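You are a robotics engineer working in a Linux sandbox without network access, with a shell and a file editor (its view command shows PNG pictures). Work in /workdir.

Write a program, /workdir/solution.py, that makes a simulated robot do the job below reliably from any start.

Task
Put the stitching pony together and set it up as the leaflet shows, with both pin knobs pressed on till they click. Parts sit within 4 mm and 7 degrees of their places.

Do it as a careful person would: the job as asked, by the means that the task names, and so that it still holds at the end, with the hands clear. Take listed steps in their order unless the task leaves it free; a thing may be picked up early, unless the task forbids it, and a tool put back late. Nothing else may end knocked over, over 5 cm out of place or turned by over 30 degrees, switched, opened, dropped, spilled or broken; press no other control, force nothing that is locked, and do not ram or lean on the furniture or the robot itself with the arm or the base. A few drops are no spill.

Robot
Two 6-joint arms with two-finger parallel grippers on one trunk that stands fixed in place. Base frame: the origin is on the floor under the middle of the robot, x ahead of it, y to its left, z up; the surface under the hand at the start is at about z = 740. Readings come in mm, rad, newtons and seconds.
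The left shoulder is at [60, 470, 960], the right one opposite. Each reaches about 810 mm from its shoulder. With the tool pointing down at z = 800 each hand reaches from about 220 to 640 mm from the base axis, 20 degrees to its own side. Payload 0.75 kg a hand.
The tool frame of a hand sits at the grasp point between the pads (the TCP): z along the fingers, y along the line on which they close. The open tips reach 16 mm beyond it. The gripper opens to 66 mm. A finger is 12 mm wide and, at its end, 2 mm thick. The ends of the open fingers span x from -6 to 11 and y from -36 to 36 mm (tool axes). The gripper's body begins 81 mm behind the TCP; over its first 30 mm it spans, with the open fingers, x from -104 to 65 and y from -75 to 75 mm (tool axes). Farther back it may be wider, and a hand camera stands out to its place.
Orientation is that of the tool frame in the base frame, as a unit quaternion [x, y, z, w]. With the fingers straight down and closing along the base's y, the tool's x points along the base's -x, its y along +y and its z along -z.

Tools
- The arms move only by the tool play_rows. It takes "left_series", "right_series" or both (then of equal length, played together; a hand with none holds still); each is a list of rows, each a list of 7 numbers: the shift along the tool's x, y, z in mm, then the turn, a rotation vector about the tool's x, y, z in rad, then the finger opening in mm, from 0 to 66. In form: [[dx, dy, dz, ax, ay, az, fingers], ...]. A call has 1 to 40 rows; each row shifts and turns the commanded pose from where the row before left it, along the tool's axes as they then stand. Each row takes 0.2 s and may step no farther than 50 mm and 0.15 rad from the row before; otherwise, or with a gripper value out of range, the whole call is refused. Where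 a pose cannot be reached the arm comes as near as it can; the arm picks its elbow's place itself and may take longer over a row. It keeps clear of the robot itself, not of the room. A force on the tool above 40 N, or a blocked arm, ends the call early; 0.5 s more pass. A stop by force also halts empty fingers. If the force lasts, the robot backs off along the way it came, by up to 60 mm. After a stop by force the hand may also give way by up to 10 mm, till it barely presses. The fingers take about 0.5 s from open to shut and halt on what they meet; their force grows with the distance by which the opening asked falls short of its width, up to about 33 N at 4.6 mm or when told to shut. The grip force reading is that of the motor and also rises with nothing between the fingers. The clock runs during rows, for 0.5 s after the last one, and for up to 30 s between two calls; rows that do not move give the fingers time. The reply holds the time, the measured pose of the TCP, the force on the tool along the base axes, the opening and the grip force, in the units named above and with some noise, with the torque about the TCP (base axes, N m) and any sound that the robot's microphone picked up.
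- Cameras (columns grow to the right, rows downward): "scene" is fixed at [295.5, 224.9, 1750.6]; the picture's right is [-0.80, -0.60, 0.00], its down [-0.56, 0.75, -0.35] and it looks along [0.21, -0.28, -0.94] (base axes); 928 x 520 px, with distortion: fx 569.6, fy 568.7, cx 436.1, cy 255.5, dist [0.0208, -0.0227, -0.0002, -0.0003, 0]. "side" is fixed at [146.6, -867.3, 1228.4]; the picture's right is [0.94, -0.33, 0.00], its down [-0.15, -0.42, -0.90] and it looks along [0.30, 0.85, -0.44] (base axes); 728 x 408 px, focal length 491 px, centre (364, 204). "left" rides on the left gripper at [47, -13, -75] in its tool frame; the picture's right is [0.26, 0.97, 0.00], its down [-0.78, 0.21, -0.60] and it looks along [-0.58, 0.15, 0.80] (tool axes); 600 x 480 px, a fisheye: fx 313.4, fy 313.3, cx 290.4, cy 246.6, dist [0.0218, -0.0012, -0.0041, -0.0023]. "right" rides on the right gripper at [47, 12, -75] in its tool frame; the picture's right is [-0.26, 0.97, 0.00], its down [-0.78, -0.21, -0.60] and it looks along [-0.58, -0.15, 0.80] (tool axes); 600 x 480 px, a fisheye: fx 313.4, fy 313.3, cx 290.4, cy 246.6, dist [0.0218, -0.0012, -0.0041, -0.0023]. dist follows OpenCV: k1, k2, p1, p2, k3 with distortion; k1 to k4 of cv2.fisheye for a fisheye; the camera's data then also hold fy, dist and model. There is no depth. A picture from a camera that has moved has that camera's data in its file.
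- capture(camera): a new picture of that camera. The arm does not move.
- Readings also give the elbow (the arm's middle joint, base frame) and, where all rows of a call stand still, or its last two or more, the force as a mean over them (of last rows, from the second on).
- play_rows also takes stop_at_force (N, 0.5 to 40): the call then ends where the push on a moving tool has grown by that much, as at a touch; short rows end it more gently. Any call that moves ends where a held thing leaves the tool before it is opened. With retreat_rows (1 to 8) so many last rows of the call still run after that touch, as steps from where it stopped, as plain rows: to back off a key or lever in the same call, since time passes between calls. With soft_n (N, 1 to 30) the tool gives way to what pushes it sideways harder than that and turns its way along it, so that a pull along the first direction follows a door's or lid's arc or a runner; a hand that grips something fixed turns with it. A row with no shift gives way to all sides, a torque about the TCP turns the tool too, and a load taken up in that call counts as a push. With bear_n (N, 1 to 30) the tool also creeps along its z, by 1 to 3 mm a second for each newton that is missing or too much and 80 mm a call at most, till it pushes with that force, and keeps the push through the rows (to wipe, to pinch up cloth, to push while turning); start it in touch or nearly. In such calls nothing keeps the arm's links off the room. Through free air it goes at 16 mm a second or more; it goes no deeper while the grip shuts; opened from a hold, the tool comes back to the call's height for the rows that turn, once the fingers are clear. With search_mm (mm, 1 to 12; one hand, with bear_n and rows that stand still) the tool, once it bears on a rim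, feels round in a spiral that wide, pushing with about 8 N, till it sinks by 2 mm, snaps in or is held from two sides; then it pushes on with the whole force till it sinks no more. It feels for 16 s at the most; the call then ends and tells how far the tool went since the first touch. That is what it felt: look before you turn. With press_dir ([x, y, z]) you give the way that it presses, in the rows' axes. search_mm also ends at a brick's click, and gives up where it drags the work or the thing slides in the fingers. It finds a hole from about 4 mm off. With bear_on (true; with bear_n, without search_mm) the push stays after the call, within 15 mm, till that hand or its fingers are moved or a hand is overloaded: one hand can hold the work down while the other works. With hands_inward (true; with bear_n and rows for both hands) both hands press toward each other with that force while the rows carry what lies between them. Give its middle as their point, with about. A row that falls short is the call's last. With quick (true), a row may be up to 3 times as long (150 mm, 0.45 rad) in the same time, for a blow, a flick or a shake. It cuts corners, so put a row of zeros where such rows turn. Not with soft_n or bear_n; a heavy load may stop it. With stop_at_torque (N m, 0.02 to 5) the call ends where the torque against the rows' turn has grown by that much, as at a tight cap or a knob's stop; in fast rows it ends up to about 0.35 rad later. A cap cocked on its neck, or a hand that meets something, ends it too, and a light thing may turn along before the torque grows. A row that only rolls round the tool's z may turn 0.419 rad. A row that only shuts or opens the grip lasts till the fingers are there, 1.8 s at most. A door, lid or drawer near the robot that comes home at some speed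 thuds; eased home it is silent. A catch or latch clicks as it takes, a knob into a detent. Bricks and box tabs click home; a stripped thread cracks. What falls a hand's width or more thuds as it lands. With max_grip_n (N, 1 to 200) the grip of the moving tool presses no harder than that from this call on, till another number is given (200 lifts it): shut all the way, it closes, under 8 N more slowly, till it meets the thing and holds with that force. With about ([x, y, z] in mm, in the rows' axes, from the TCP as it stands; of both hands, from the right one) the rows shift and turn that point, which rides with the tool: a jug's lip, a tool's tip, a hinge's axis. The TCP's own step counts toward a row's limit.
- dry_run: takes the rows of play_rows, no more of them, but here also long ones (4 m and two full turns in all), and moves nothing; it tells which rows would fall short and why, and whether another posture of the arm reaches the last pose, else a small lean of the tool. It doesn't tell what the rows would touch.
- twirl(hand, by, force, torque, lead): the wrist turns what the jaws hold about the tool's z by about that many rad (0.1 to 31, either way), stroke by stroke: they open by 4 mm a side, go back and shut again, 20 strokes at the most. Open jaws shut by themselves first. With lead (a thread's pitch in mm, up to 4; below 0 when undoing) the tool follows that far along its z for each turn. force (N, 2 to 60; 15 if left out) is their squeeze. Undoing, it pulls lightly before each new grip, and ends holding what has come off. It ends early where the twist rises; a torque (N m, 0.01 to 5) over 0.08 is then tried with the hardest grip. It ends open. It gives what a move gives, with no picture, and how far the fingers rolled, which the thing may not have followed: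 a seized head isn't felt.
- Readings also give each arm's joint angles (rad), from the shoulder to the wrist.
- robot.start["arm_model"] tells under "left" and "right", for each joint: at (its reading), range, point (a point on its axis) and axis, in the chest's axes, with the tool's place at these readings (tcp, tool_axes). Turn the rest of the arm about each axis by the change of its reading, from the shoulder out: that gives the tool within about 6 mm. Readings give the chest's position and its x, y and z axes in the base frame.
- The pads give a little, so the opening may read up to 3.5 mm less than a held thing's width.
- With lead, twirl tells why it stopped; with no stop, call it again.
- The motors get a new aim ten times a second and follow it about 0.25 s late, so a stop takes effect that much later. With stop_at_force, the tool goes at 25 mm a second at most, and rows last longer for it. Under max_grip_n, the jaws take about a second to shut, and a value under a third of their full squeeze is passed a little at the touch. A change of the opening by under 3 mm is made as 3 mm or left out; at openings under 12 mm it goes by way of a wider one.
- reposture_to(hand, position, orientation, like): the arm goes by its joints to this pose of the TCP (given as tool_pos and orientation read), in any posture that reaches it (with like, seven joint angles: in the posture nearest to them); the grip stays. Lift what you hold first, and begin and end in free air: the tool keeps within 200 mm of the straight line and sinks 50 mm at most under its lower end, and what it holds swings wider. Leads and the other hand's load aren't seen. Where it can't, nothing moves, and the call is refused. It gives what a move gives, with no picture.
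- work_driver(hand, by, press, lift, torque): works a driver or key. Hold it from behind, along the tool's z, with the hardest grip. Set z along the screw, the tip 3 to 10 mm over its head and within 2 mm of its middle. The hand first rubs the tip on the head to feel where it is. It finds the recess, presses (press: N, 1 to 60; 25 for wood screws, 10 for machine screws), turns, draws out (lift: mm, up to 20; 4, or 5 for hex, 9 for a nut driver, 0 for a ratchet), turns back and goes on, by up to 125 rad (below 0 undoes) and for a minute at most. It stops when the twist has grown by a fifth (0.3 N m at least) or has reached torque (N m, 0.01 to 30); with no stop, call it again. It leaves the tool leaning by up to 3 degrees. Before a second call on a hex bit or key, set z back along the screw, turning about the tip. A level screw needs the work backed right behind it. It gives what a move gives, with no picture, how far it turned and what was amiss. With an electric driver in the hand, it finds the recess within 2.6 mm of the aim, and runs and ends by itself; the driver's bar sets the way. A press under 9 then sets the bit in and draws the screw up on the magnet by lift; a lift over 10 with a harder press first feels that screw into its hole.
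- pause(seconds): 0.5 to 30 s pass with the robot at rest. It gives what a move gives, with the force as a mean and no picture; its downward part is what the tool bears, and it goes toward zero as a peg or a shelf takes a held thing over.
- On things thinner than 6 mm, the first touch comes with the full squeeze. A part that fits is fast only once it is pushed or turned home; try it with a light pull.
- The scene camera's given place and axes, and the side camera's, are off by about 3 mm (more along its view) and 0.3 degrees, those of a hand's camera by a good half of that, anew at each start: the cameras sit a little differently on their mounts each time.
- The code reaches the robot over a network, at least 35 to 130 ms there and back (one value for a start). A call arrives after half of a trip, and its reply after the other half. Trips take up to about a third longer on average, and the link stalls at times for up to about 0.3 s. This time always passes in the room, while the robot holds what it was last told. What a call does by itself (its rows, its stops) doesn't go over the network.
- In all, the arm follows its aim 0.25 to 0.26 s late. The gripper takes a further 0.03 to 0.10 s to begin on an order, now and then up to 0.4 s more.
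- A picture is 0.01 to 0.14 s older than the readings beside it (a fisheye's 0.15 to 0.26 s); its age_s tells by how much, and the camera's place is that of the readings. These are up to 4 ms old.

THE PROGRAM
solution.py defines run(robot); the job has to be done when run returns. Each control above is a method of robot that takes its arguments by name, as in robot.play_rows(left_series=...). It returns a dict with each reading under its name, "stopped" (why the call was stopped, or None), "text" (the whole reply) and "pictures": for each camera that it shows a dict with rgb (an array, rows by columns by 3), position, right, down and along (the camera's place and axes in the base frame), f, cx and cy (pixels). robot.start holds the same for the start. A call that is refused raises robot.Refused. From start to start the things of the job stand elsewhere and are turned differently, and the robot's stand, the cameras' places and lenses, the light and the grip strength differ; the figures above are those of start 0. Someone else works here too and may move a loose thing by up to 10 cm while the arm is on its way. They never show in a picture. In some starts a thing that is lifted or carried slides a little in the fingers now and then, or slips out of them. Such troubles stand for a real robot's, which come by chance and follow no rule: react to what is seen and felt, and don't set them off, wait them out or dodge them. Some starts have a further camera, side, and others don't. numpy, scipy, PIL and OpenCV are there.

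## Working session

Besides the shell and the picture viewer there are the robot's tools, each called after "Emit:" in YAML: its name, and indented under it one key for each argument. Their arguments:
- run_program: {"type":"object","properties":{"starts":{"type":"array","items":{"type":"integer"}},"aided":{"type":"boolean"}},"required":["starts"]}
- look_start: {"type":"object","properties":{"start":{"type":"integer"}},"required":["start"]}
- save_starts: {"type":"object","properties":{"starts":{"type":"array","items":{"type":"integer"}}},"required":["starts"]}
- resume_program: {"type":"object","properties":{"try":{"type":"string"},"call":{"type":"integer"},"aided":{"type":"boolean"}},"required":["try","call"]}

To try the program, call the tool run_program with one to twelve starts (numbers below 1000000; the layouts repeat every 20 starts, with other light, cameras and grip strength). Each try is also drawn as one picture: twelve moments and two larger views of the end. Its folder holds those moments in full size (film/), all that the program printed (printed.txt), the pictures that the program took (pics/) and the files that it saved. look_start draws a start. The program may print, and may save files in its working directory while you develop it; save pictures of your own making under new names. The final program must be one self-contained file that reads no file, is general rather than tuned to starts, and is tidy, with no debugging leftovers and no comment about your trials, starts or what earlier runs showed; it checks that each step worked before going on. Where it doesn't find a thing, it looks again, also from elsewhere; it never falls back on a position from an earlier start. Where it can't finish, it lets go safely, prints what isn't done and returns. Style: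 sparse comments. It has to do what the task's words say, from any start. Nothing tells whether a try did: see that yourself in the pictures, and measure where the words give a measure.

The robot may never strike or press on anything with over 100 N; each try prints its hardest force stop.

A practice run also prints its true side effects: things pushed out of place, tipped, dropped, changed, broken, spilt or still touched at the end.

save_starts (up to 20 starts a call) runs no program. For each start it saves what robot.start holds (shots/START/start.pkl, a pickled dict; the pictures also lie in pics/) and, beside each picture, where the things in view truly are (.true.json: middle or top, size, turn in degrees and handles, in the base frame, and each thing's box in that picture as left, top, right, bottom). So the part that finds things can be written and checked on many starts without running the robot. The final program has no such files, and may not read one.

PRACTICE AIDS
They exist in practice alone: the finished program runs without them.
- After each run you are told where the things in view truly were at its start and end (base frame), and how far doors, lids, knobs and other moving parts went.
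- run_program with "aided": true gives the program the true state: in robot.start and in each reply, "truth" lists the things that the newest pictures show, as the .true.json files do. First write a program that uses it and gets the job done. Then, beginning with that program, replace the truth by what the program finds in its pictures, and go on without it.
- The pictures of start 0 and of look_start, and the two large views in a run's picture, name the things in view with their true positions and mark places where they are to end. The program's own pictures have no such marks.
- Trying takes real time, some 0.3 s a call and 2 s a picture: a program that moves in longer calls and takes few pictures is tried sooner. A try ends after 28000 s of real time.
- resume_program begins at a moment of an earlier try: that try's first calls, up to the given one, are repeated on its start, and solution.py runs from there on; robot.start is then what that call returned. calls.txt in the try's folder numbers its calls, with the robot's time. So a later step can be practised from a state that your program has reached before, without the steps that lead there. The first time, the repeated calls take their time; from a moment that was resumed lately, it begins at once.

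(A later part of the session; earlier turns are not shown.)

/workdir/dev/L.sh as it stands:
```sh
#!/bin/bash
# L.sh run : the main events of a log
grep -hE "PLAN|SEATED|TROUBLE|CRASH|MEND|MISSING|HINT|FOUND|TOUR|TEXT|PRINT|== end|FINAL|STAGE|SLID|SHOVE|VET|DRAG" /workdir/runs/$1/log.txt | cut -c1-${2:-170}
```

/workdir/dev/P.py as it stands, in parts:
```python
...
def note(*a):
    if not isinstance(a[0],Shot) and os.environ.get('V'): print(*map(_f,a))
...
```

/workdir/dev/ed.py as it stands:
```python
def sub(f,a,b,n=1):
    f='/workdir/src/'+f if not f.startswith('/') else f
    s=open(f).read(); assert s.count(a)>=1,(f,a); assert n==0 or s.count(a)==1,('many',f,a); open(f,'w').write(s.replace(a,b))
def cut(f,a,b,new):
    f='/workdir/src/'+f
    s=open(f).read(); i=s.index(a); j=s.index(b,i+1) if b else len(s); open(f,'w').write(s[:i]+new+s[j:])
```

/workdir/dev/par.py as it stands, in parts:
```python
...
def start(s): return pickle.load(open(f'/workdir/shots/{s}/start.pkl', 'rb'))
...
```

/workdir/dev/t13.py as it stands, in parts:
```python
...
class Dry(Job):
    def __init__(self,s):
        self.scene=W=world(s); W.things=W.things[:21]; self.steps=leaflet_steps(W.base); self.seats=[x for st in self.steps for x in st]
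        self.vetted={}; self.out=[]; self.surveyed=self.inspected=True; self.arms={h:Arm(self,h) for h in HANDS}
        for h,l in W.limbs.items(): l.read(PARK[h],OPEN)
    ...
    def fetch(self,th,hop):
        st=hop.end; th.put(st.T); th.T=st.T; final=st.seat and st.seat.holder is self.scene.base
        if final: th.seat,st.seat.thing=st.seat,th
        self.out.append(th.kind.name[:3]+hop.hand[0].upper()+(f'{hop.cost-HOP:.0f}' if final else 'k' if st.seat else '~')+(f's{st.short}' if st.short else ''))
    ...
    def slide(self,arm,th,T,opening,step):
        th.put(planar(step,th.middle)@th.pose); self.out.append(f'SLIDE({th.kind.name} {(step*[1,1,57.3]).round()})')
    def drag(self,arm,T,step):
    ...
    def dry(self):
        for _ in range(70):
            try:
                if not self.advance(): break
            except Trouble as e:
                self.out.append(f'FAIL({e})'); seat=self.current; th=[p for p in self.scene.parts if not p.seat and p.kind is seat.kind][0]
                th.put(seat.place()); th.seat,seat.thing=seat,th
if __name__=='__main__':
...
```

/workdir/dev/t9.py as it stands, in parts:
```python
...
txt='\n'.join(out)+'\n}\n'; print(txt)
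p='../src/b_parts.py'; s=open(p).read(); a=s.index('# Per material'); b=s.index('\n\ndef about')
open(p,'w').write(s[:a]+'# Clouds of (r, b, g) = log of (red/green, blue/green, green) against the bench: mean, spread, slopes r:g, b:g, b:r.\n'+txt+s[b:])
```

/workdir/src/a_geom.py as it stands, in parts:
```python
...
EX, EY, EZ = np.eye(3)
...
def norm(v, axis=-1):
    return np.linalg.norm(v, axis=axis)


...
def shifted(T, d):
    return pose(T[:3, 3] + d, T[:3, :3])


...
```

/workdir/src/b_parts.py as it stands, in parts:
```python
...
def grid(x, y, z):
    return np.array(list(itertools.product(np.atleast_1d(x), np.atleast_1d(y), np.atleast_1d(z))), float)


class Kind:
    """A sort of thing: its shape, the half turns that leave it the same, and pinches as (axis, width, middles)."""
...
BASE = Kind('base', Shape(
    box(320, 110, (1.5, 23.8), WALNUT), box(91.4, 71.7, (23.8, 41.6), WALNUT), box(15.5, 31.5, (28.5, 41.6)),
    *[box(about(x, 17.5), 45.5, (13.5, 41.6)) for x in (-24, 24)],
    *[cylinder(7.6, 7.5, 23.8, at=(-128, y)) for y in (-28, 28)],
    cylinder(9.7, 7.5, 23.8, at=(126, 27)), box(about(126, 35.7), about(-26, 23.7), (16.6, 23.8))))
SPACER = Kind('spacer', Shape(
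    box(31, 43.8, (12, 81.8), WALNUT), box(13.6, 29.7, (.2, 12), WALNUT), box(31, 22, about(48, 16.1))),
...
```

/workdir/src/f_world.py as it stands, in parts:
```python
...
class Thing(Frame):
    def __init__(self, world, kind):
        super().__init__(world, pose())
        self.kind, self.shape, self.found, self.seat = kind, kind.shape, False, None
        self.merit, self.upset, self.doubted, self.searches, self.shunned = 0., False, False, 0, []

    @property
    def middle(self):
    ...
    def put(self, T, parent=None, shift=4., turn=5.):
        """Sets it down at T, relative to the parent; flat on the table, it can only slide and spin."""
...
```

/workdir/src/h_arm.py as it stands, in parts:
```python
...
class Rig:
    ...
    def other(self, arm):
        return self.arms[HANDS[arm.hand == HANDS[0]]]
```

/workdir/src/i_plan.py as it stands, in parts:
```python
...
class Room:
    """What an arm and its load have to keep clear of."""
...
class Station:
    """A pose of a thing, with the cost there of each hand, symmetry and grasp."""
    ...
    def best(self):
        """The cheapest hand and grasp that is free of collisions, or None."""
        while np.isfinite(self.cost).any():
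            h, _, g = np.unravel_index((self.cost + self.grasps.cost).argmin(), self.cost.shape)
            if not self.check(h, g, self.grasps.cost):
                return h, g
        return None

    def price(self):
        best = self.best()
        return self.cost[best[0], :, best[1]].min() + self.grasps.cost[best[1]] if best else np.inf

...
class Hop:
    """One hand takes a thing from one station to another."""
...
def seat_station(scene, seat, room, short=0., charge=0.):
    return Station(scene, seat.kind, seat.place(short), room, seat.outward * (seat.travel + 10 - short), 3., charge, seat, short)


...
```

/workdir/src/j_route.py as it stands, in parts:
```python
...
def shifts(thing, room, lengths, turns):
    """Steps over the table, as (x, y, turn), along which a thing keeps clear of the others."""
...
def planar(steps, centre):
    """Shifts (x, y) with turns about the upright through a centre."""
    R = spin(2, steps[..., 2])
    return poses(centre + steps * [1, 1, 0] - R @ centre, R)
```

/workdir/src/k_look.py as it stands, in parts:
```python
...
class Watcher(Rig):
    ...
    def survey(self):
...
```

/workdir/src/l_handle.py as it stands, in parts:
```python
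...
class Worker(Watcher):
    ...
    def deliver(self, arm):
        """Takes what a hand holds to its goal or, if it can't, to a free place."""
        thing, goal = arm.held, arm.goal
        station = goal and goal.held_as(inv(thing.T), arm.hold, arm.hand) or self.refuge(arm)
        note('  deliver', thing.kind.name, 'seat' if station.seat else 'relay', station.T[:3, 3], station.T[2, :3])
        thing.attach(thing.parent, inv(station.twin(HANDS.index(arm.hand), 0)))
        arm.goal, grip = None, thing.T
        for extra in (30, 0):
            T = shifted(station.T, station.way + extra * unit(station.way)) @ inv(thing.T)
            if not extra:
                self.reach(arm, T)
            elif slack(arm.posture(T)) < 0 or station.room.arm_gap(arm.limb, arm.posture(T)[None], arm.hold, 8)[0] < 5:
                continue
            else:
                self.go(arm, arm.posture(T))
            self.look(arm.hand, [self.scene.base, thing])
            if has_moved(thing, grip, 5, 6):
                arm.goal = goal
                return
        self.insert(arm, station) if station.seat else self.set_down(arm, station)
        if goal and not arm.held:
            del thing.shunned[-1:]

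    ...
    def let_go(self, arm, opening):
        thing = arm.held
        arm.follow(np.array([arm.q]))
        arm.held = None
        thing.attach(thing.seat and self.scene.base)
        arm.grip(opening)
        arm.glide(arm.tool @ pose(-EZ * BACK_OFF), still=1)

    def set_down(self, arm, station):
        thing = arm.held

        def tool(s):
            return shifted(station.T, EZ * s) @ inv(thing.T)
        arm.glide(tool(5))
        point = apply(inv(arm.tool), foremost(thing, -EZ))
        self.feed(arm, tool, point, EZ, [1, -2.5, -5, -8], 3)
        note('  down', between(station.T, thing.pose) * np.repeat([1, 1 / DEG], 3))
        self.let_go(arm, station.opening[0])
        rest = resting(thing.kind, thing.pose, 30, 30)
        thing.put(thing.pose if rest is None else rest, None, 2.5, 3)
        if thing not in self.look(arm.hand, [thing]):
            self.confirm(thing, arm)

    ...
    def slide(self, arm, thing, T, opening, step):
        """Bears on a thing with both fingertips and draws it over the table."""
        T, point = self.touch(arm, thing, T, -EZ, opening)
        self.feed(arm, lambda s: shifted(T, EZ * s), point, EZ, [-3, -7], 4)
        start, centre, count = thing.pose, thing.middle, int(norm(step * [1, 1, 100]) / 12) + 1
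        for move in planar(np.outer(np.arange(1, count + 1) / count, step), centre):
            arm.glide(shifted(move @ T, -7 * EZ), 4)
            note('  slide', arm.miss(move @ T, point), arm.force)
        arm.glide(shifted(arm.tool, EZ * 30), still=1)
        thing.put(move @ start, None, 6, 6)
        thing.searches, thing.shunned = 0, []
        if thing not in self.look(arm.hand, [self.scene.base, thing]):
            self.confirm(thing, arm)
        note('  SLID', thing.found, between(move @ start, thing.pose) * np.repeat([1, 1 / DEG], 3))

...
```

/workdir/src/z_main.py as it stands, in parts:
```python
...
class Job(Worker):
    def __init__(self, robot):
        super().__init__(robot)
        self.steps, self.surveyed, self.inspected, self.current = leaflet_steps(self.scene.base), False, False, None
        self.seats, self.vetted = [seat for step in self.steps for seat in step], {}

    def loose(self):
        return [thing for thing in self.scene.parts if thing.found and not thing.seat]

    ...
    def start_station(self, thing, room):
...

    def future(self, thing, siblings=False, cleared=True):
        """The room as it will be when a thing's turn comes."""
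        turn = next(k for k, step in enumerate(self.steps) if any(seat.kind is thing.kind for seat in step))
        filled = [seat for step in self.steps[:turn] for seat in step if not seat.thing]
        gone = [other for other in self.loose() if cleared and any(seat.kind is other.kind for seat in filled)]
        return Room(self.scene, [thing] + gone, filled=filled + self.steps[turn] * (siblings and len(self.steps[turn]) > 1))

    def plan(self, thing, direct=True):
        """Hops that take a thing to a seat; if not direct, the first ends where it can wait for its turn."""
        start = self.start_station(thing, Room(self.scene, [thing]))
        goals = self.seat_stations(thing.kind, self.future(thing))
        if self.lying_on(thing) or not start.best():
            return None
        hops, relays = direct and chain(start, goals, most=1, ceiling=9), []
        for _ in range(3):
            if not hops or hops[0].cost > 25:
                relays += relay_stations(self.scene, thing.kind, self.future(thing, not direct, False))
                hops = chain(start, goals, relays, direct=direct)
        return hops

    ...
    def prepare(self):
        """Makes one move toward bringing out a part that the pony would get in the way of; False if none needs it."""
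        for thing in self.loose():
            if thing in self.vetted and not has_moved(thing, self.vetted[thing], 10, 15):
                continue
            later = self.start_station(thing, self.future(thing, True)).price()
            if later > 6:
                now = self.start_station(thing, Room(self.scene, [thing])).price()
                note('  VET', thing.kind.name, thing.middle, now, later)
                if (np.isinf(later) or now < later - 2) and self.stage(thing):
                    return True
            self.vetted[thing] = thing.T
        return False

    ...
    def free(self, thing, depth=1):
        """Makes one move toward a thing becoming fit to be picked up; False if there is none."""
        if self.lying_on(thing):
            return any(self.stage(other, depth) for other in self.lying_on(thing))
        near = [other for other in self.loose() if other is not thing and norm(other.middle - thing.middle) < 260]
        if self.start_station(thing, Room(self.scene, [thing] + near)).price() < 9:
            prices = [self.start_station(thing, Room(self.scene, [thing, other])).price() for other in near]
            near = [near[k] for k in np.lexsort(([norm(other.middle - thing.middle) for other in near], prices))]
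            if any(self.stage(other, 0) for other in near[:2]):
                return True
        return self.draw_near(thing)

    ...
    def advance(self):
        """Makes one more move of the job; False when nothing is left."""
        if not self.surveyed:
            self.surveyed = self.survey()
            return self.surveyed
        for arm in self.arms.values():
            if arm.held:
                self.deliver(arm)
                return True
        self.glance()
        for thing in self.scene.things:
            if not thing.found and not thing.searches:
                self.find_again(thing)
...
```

```bash
cd /workdir/dev && python3 - <<'EOF'
from ed import *
sub('b_parts.py',"SPACER = Kind('spacer'","BASE_BY_MORTISES = Kind('base', BASE.shape, [], [(EX, 30.5, grid(0, (-10, 0, 10), (33, 37)))])\nSPACER = Kind('spacer'")
sub('l_handle.py','''        thing, goal = arm.held, arm.goal
''','''        thing, goal = arm.held, arm.goal
        if thing is self.scene.base:
            return self.leave(arm, arm.hold + 9)
''')
sub('l_handle.py','''        self.let_go(arm, station.opening[0])
        rest = resting''','''        self.leave(arm, station.opening[0])

    def leave(self, arm, opening):
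        """Lets go of a thing on the table, and sees how it has come to rest."""
        thing = arm.held
        self.let_go(arm, opening)
        rest = resting''')
cut('z_main.py','    def future(','    def plan(','''    def before(self, kind, siblings=False):
        """The empty seats that are filled before the turn of a kind."""
        turn = next(k for k, step in enumerate(self.steps) if any(seat.kind is kind for seat in step))
        return [seat for step in self.steps[:turn + (siblings and len(self.steps[turn]) > 1)] for seat in step if not seat.thing]

    def future(self, thing, siblings=False, cleared=True):
        """The room as it will be when a thing's turn comes."""
        gone = [other for other in self.loose() if cleared and any(seat.kind is other.kind for seat in self.before(thing.kind))]
        return Room(self.scene, [thing] + gone, filled=self.before(thing.kind, siblings))

    def awkwardness(self, seat):
        room = Room(self.scene, self.loose(), filled=[other for other in self.before(seat.kind, True) if other is not seat])
        return min(seat_station(self.scene, seat, room, short).price() + short / 30 for short in (0, *seat.shorts))

    def bring_base(self):
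        """Draws the empty base a little nearer if some of its seats are out of reach; False if it stays."""
        base, stands, options = self.scene.base, self.scene.base.T, []
        marks = {seat: min(self.awkwardness(seat), 30) for seat in self.seats}
        note('  BASE', list(marks.values()))
        if max(marks.values()) < 12 or norm(base.middle - self.base_stood) > 15:
            return False
        room = Room(self.scene, [base])
        for step in shifts(base, room, 42, 0):
            base.T = shifted(stands, step)
            options.append((sum(min(self.awkwardness(seat), 30) - mark for seat, mark in marks.items() if mark > 4), step))
        base.T = stands
        note('  BASE', options)
        for gain, step in sorted(options, key=lambda option: option[0]):
            station = Station(self.scene, BASE_BY_MORTISES, stands, room, step, 4.)
            if gain < -4 and station.best():
                note('DRAG', step, gain)
                self.fetch(base, Hop(station, None, *station.best(), 0.))
                return True
        return False

''')
sub('z_main.py','''        for thing in self.loose():
            if thing in self.vetted''','''        self.base_suits = self.base_suits or not self.bring_base()
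        if not self.base_suits:
            return True
        for thing in self.loose():
            if thing in self.vetted''')
sub('z_main.py','''"""Makes one move toward bringing out a part that the pony would get in the way of; False if none needs it."""''','''"""Makes one move toward getting within reach what would be out of it later; False if none is needed."""''')
sub('z_main.py',"self.seats, self.vetted = [seat for step in self.steps for seat in step], {}","self.seats, self.vetted = [seat for step in self.steps for seat in step], {}\n        self.base_stood, self.base_suits = None, False")
sub('z_main.py',"            self.surveyed = self.survey()\n","            self.surveyed, self.base_stood = self.survey(), self.scene.base.middle\n")
sub('z_main.py','''        near = [other for other in self.loose()''','''        if self.start_station(thing, Room(self.scene, [thing])).price() < 4 or thing.slides > 7:
            return False
        near = [other for other in self.loose()''')
sub('f_world.py',"0., False, False, 0, []\n","0., False, False, 0, []\n        self.slides = 0\n")
sub('l_handle.py',"thing.searches, thing.shunned = 0, []","thing.searches, thing.shunned, thing.slides = 0, [], thing.slides + 1")
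sub('/workdir/dev/L.sh','DRAG','DRAG|BASE')
sub('/workdir/dev/t13.py',"        st=hop.end; th.put","        if th is self.scene.base: th.put(shifted(th.T,hop.start.way)); self.out.append(f'DRAG({hop.hand} {hop.start.way.round()})'); return\n        st=hop.end; th.put")
sub('/workdir/dev/t13.py',"if final: th.seat,st.seat.thing=st.seat,th","if final: th.seat,st.seat.thing,st.seat.clicked=st.seat,th,True")
sub('/workdir/dev/t13.py',"th.seat,seat.thing=seat,th","th.seat,seat.thing,seat.clicked=seat,th,True")
sub('/workdir/dev/t13.py',"self.vetted={};","self.vetted={}; self.base_stood,self.base_suits=W.base.middle,False;")
sub('/workdir/dev/t13.py',"th.put(planar(step,th.middle)@th.pose);","th.put(planar(step,th.middle)@th.pose); th.slides+=1;")
EOF
(python3 t13.py 0 1 2 3 4 5 6 7 8 9 > /tmp/a.txt 2>&1 &  python3 t13.py 10 11 12 13 14 15 16 17 18 19 > /tmp/b.txt 2>&1; wait); cat /tmp/a.txt /tmp/b.txt
```

```text
0 44 spaL2 jawL1 jawL~ jawL4 covR1 covR6 draR4 wasR~ wasL4 wedL~ wedL~ wedL1 reeL0 reeL0 golR1 bluR~ bluL0 knoR2 knoR~ knoL1 neeR0 beeR1
1 41 SLIDE(jaw [-10.00 -17.00 -40.00]) wasL~ spaL0 jawL1 jawL~ jawL1 covR3 covR5 draR4 wasL2 wedL1 reeL0 reeL0 golR1 bluR~ bluL0 knoL2 knoR2 neeL~ neeR0 beeL~ beeR1
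2 33 spaL0 jawL1 jawLk jawL1 covR2 covR~ covL1 draR5 wasL4 wedL1 reeL0 reeL0 golR~ golL0 bluR~ bluL0 knoL1 knoL2 neeR0 beeR1
3 39 spaR0 jawL1 jawLk jawL1 covR1 covR1 draR4 wasL5s15 shove1 wedR~ wedL1 reeL0 reeL0 golR1 bluR~ bluL0 knoR2 knoR~ knoL1 neeR0 beeR1
4 53 spaL0 jawL0 jawLk jawL1 covR~ covL1 covR~ covL2 draR9s20 shove0 wasR~ wasL2 wedL1 reeL0 reeL0 bluR~ bluL0 golR~ golL0 knoL1 knoR~ knoL1 neeR3 beeR4
5 37 knoL~ spaL0 jawL1 jawL5 covR1 covR1 draR4 wasL2 wedL1 reeL0 reeL0 golR1 bluR~ bluL0 knoL1 knoR2 beeR1 neeL~ neeR0
6 52 wasL~ SLIDE(knob [  0.00  65.00 -40.00]) knoL~ spaL0 jawL1 jawL5 covR~ covL1 covR~ covL4 draR~ draR7s45 shove1 wasL2 wedL1 reeL0 reeL0 bluL0 golR~ golL0 knoL1 knoL2 neeL1 beeR2
7 34 spaL1 jawL5 FAIL(no way to place the jaw) covR1 covR2 draR4 wasL~ wasL3 wedL1 reeL0 reeL0 golR0 bluR~ bluL0 knoR1 knoR4 neeR0 beeR1
8 39 neeR~ spaL0 jawL1 jawLk jawL1 covL1 covR2 draR4 wasR~ wasL2 wedR~ wedL1 reeL0 reeL0 golR1 bluR~ bluL0 knoR2 knoR~ knoL1 neeR0 beeR1
9 51 SLIDE(jaw [-10.00  17.00  20.00]) SLIDE(jaw [  0.00 -20.00  40.00]) spaL0 jawL4 jawL~ jawLk jawL1 covR2 covR~ covL2 draR5 wasR~ wasL3 wedR~ wedL3 reeL0 reeL0 bluR~ bluL0 golR~ golL0 knoL2 knoR~ knoL1 neeR1 beeR2
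10 37 DRAG(left [-42.00   0.00   0.00]) SLIDE(jaw [-20.00  35.00 -40.00]) spaL0 jawL1 jawL1 covR4 covR~ covL2 draR~ draL1 wasL~ wasR4 wedR1 reeL1 reeR2 bluR0 golR0 knoR1 knoR1 neeL0 beeL2
11 40 spaL0 jawL1 jawLk jawL1 covR1 covR3 draR4 wasR~ wasL3 wedL1 reeL0 reeL0 golR1 bluR~ bluL0 knoR2 knoR~ knoL1 neeR0 beeL~ beeR1
12 40 spaL~ spaL0 jawL0 jawLk jawL1 covR1 covL~ covL1 draR4 wasR~ wasL2 wedL1 reeL0 reeL0 golR0 bluR~ bluL0 knoL1 knoR2 neeR0 beeR1
13 58 spaL0 jawL1 jawL5 covR~ covL1 covL~ covL1 draL11s70 shove1 wasR~ wasL3 wedL1 reeL0 reeL0 bluL0 golL1 knoL1 knoR~ knoL1 neeL1 beeR3
14 63 jawL~ knoL~ spaL1 jawL1 jawL4 covL~ covL1 covL~ covL1 draR11s45 shove1 wasR~ wasL4 wedR~ wedL3 reeL0 reeL0 golR~ golL0 bluR~ bluL0 knoL1 knoR~ knoL1 neeR0 beeR1
15 23 spaR0 jawL1 jawL4 covR1 covR6 draR~ draL1 wasR3 wedR1 reeR0 reeR0 golR0 bluR1 knoR1 knoR2 neeL0 beeR~ beeL2
16 55 spaL~ spaL0 jawL1 jawL4 covR~ covL2 covR~ covR~ covL4 draR~ draR6s20 shove0 wasL4 wedR~ wedL3 reeL0 reeL0 bluL1 golR~ golL0 knoL1 knoR~ knoL1 beeR2 neeL~ neeR0
17 62 DRAG(left [-21.00 -36.00   0.00]) jawL~ SLIDE(cover [-56.00 -32.00  20.00]) spaL0 jawL1 jawL3 covR~ covL1 covR~ covL2 draR~ draR6s20 shove0 wasL3 wedR~ wedL1 reeL0 reeL0 golL1 bluR~ bluL0 knoR~ knoL1 knoR~ knoL1 neeR0 beeR2
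18 52 SLIDE(beeswax [-10.00 -17.00  20.00]) beeR~ spaL0 jawL1 jawLk jawL2 covR1 covR~ covR2 draR4 wasR~ wasL3 wedR~ wedL1 reeL0 reeL0 bluL0 golR1 knoR2 knoR~ knoL1 neeR0 beeR1
19 48 spaL0 jawL0 jawL1 covL1 covR4 draR5 wasL3 wedL1 reeL0 reeL0 golR~ golL0 bluR~ bluL0 knoL1 knoR~ knoL1 beeR2 neeL~ neeR0
```

```bash
cd /workdir; ls; wc -l src/*.py; ls dev; ls runs 2>/dev/null | tail -5
```

```text
dev
pics
runs
shots
solution.py
src
start0
v
   321 src/a_geom.py
   166 src/b_parts.py
    96 src/c_robot.py
   140 src/d_view.py
   189 src/e_fit.py
   320 src/f_world.py
   261 src/g_find.py
   185 src/h_arm.py
   239 src/i_plan.py
   113 src/j_route.py
   128 src/k_look.py
   264 src/l_handle.py
   257 src/z_main.py
  2679 total
L.sh
P.py
__pycache__
armfit.py
ba.py
body.pkl
build.py
cfg.json
col.py
col2.py
col3.py
colours.pkl
ed.py
exp_body.py
exp_grasp.py
exp_leaf.py
exp_step.py
f1.py
f2.py
f3.py
fit1.py
fit2.py
fit3.py
fit4.py
fit5.py
fit6.py
fitfinger.py
fric.py
init.pkl
kin.py
par.py
rows.pkl
show.py
snap0.pkl
st2.pkl
st3.pkl
st4.pkl
st5.pkl
st6.pkl
sv.py
t1.py
t10.py
t11.py
t12.py
t13.py
t14.py
t15.py
t16.py
t17.py
t18.py
t19.py
t2.py
t20.py
t3.py
t4.py
t5.py
t6.py
t7.py
t8.py
t9.py
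w0.pkl
w1.pkl
w10.pkl
w11.pkl
w12.pkl
w13.pkl
w14.pkl
w15.pkl
w16.pkl
w17.pkl
w18.pkl
w19.pkl
w2.pkl
w3.pkl
w4.pkl
w5.pkl
w6.pkl
w7.pkl
w8.pkl
w9.pkl
wrap.py
zoom.py
019_start21
019_start8
020_start28
020_start3
021_start3
```

```bash
cd /workdir; cat src/z_main.py
```

```text
# ---------------------------------------------------------------- the job

class Job(Worker):
    def __init__(self, robot):
        super().__init__(robot)
        self.steps, self.surveyed, self.inspected, self.current = leaflet_steps(self.scene.base), False, False, None
        self.seats, self.vetted = [seat for step in self.steps for seat in step], {}
        self.base_stood, self.base_suits = None, False

    def loose(self):
        return [thing for thing in self.scene.parts if thing.found and not thing.seat]

    def lying_on(self, thing):
        lifts = poses(np.outer([0, 6, 14, 28], EZ), np.tile(np.eye(3), (4, 1, 1))) @ thing.pose
        clear = {other: gaps(thing.shape, lifts, other.shape, other.pose, 1) for other in self.loose() if other is not thing}
        return [other for other, gap in clear.items() if gap.min() < min(gap[0], 0) - 2]

    def start_station(self, thing, room):
        way = EZ * 30
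        for seat in self.seats:
            left, aside, tilt = seat.gauge(thing.pose)
            if seat.kind is thing.kind and -5 < left < seat.travel and aside < 6 and tilt < 15 * DEG:
                way = seat.outward * (seat.travel + 10 - left)
        station = Station(self.scene, thing.kind, thing.pose, room, way)
        for G in thing.shunned:
            D = inv(G) @ thing.kind.alike[:, None] @ station.grasps.T
            station.cost += 4 * np.exp(-(norm(D[..., :3, 3]) / 15) ** 2 - (3 - np.trace(D[..., :3, :3], axis1=2, axis2=3)) * 4)
        return station

    def seat_stations(self, kind, room):
        return [seat_station(self.scene, seat, room, short, short and 3 + short / 15)
                for seat in self.seats if seat.kind is kind and not seat.thing for short in (0, *seat.shorts)]

    def before(self, kind, siblings=False):
        """The empty seats that are filled before the turn of a kind."""
        turn = next(k for k, step in enumerate(self.steps) if any(seat.kind is kind for seat in step))
        return [seat for step in self.steps[:turn + (siblings and len(self.steps[turn]) > 1)] for seat in step if not seat.thing]

    def future(self, thing, siblings=False, cleared=True):
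        """The room as it will be when a thing's turn comes."""
        gone = [other for other in self.loose() if cleared and any(seat.kind is other.kind for seat in self.before(thing.kind))]
        return Room(self.scene, [thing] + gone, filled=self.before(thing.kind, siblings))

    def awkwardness(self, seat):
        room = Room(self.scene, self.loose(), filled=[other for other in self.before(seat.kind, True) if other is not seat])
        return min(seat_station(self.scene, seat, room, short).price() + short / 30 for short in (0, *seat.shorts))

    def bring_base(self):
        """Draws the empty base a little nearer if some of its seats are out of reach; False if it stays."""
        base, stands, options = self.scene.base, self.scene.base.T, []
        marks = {seat: min(self.awkwardness(seat), 30) for seat in self.seats}
        note('  BASE', list(marks.values()))
        if max(marks.values()) < 12 or norm(base.middle - self.base_stood) > 15:
            return False
        room = Room(self.scene, [base])
        for step in shifts(base, room, 42, 0):
            base.T = shifted(stands, step)
            options.append((sum(min(self.awkwardness(seat), 30) - mark for seat, mark in marks.items() if mark > 4), step))
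        base.T = stands
        note('  BASE', options)
        for gain, step in sorted(options, key=lambda option: option[0]):
            station = Station(self.scene, BASE_BY_MORTISES, stands, room, step, 4.)
            if gain < -4 and station.best():
                note('DRAG', step, gain)
                self.fetch(base, Hop(station, None, *station.best(), 0.))
                return True
        return False

    def plan(self, thing, direct=True):
        """Hops that take a thing to a seat; if not direct, the first ends where it can wait for its turn."""
        start = self.start_station(thing, Room(self.scene, [thing]))
        goals = self.seat_stations(thing.kind, self.future(thing))
        if self.lying_on(thing) or not start.best():
            return None
        hops, relays = direct and chain(start, goals, most=1, ceiling=9), []
        for _ in range(3):
            if not hops or hops[0].cost > 25:
                relays += relay_stations(self.scene, thing.kind, self.future(thing, not direct, False))
                hops = chain(start, goals, relays, direct=direct)
        return hops

    def fill(self, seats):
        """Makes one move toward filling one of the seats."""
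        things = [thing for thing in self.scene.parts if not thing.seat and any(seat.kind is thing.kind for seat in seats)]
        plans = [(self.plan(thing), thing) for thing in things if thing.found]
        hops, thing = min(plans, key=lambda plan: plan[0][0].cost if plan[0] else np.inf, default=(None, None))
        if hops:
            note('PLAN', thing.kind.name, [hop.hand for hop in hops], hops[0].cost, 'grasp', hops[0].grasp[:3, 3], hops[0].grasp[:3, 2], hops[0].width, hops[-1].end.short)
            return self.fetch(thing, hops[0])
        for thing in things:
            if not thing.found:
                return self.find_again(thing)
        if not any(self.free(thing) for thing in things):
            raise Trouble('no way to place the %s' % things[0].kind.name)

    def prepare(self):
        """Makes one move toward getting within reach what would be out of it later; False if none is needed."""
        self.base_suits = self.base_suits or not self.bring_base()
        if not self.base_suits:
            return True
        for thing in self.loose():
            if thing in self.vetted and not has_moved(thing, self.vetted[thing], 10, 15):
                continue
            later = self.start_station(thing, self.future(thing, True)).price()
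            if later > 6:
                now = self.start_station(thing, Room(self.scene, [thing])).price()
                note('  VET', thing.kind.name, thing.middle, now, later)
                if (np.isinf(later) or now < later - 2) and self.stage(thing):
                    return True
            self.vetted[thing] = thing.T
        return False

    def stage(self, thing, depth=2):
        """Makes one move toward putting a thing where it can wait for its turn; False if there is none."""
        hops = self.plan(thing, direct=False)
        if not hops:
            return depth > 0 and self.free(thing, depth - 1)
        note('STAGE', thing.kind.name, [hop.hand for hop in hops], hops[0].cost, hops[0].end.T[:3, 3])
        self.fetch(thing, hops[0])
        return True

    def free(self, thing, depth=1):
        """Makes one move toward a thing becoming fit to be picked up; False if there is none."""
        if self.lying_on(thing):
            return any(self.stage(other, depth) for other in self.lying_on(thing))
        if self.start_station(thing, Room(self.scene, [thing])).price() < 4 or thing.slides > 7:
            return False
        near = [other for other in self.loose() if other is not thing and norm(other.middle - thing.middle) < 260]
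        if self.start_station(thing, Room(self.scene, [thing] + near)).price() < 9:
            prices = [self.start_station(thing, Room(self.scene, [thing, other])).price() for other in near]
            near = [near[k] for k in np.lexsort(([norm(other.middle - thing.middle) for other in near], prices))]
            if any(self.stage(other, 0) for other in near[:2]):
                return True
        return self.draw_near(thing)

    def draw_near(self, thing):
        """Slides a thing to where it is easier to pick up; False if it can't."""
        arm, room, shape = self.nearest(thing.middle)[0], Room(self.scene, [thing]), thing.shape
        if not self.confirm(thing, arm):
            return True
        tops = apply(thing.pose, shape.face[shape.face_normal @ thing.pose[2, :3] > .9])
        opening = np.clip(norm(tops - tops.mean(0)).max() * 1.1, 0, 44) if len(tops) else 0
        steps = shifts(thing, room, (0, 20, 40, 65), (-40, -20, 0, 20, 40))

        def remoteness(step):
            tools = (planar(step, thing.middle) @ thing.pose @ thing.kind.alike[:4])[:, None] @ all_grasps(thing.kind).T[::3]
            return -min(slack(arm.limb.posture(tools[tools[..., 2, 2] < -.6])).max(), .2) * 30 + norm(step * [1, 1, 60]) / 60
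        marks = np.array([remoteness(step) for step in steps])
        steps = steps[np.argsort(marks)[:24]]
        marks = np.sort(marks)[:24] + [min(Station(self.scene, thing.kind, T, room).price(), 10) / 2
                                       for T in planar(steps, thing.middle) @ thing.pose]
        for step in steps[np.argsort(marks)] if len(tops) else ():
            moves = [pose(EZ * 16), *planar(np.outer([0, .5, 1], step), thing.middle)]
            T, cost = touches(thing, room, arm.limb, tops, -EZ, opening, moves)
            if np.isfinite(cost) and norm(step):
                note('SLIDE', thing.kind.name, thing.middle, step * [1, 1, 1 / DEG], cost, T[:3, 2], opening)
                self.slide(arm, thing, T, opening, step)
                return True
        return False

    def is_home(self, seat):
        left, aside, tilt = seat.gauge(seat.thing.pose)
        fussy = seat.mends < 2
        return seat.clicked and np.hypot(left, aside) < (2.5 if fussy else 3.8) and tilt < (4.5 if fussy else 6.5) * DEG

    def mend(self, seat):
        thing = seat.thing
        seat.mends += 1
        if seat.mends > 12:
            raise Trouble('the %s does not sit right' % thing.kind.name)
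        if self.confirm(thing, views=2) and not self.is_home(seat):
            left, aside, tilt = seat.gauge(thing.pose)
            note('MEND', thing.kind.name, left, aside, tilt / DEG)
            if aside < 4 and tilt < 12 * DEG and left < seat.travel and seat.mends % 4 or seat.kind is KNOB and seat.clicked:
                self.shove(seat)
            else:
                thing.unseat()

    def advance(self):
        """Makes one more move of the job; False when nothing is left."""
        if not self.surveyed:
            self.surveyed, self.base_stood = self.survey(), self.scene.base.middle
            return self.surveyed
        for arm in self.arms.values():
            if arm.held:
                self.deliver(arm)
                return True
        self.glance()
        for thing in self.scene.things:
            if not thing.found and not thing.searches:
                self.find_again(thing)
        for step in self.steps:
            for seat in step:
                if seat.thing and not self.is_home(seat):
                    self.current, self.inspected = seat, False
                    self.mend(seat)
                    return True
            seats = [seat for seat in step if not seat.thing]
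            if seats:
                self.current, self.inspected = seats[0], False
                if not self.prepare():
                    self.fill(seats)
                return True
        if not self.inspected:
            self.inspect()
            self.inspected = True
            return True
        return False

    def inspect(self):
        """Looks the finished pony over from several sides."""
        base, seen = self.scene.base, set()
        for x, z in ((-128, 60), (-40, 80), (0, 160), (110, 50)):
            spot = apply(base.pose, (x, 0, z))
            arm = self.nearest(spot)[0]
            self.park(self.other(arm))
            if self.peer(arm, spot + grid((-15, 15), (-15, 15), 25), self.scene.parts):
                seen.update(self.look(arm.hand, [base] + [seat.thing for seat in self.seats]))
        for thing in self.scene.parts:
            note('FINAL', thing.kind.name, thing in seen, np.array(thing.seat.gauge(thing.pose)) * [1, 1, 1 / DEG])
            if thing not in seen:
                self.examine(thing)

    def work(self):
        shaken = False
        for _ in range(240):
            try:
                if shaken:
                    shaken = False
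                    self.recover()
                if not self.advance():
                    break
            except Trouble as trouble:
                note('TROUBLE', trouble)
                shaken = True
                if self.current:
                    self.current.troubles += 1
                    if self.current.troubles > 7:
                        break
        self.finish()

    def finish(self):
        try:
            self.recover()
            for arm in self.arms.values():
                if arm.held:
                    arm.goal = None
                    self.deliver(arm)
            self.park()
        except Trouble as trouble:
            print('Could not clear away:', trouble)
        undone = [seat.kind.name for seat in self.seats if not (seat.thing and self.is_home(seat))]
        print('Not done: ' + ', '.join(undone) if undone else 'The stitching pony is set up.')


def run(robot):
    Job(robot).work()
```

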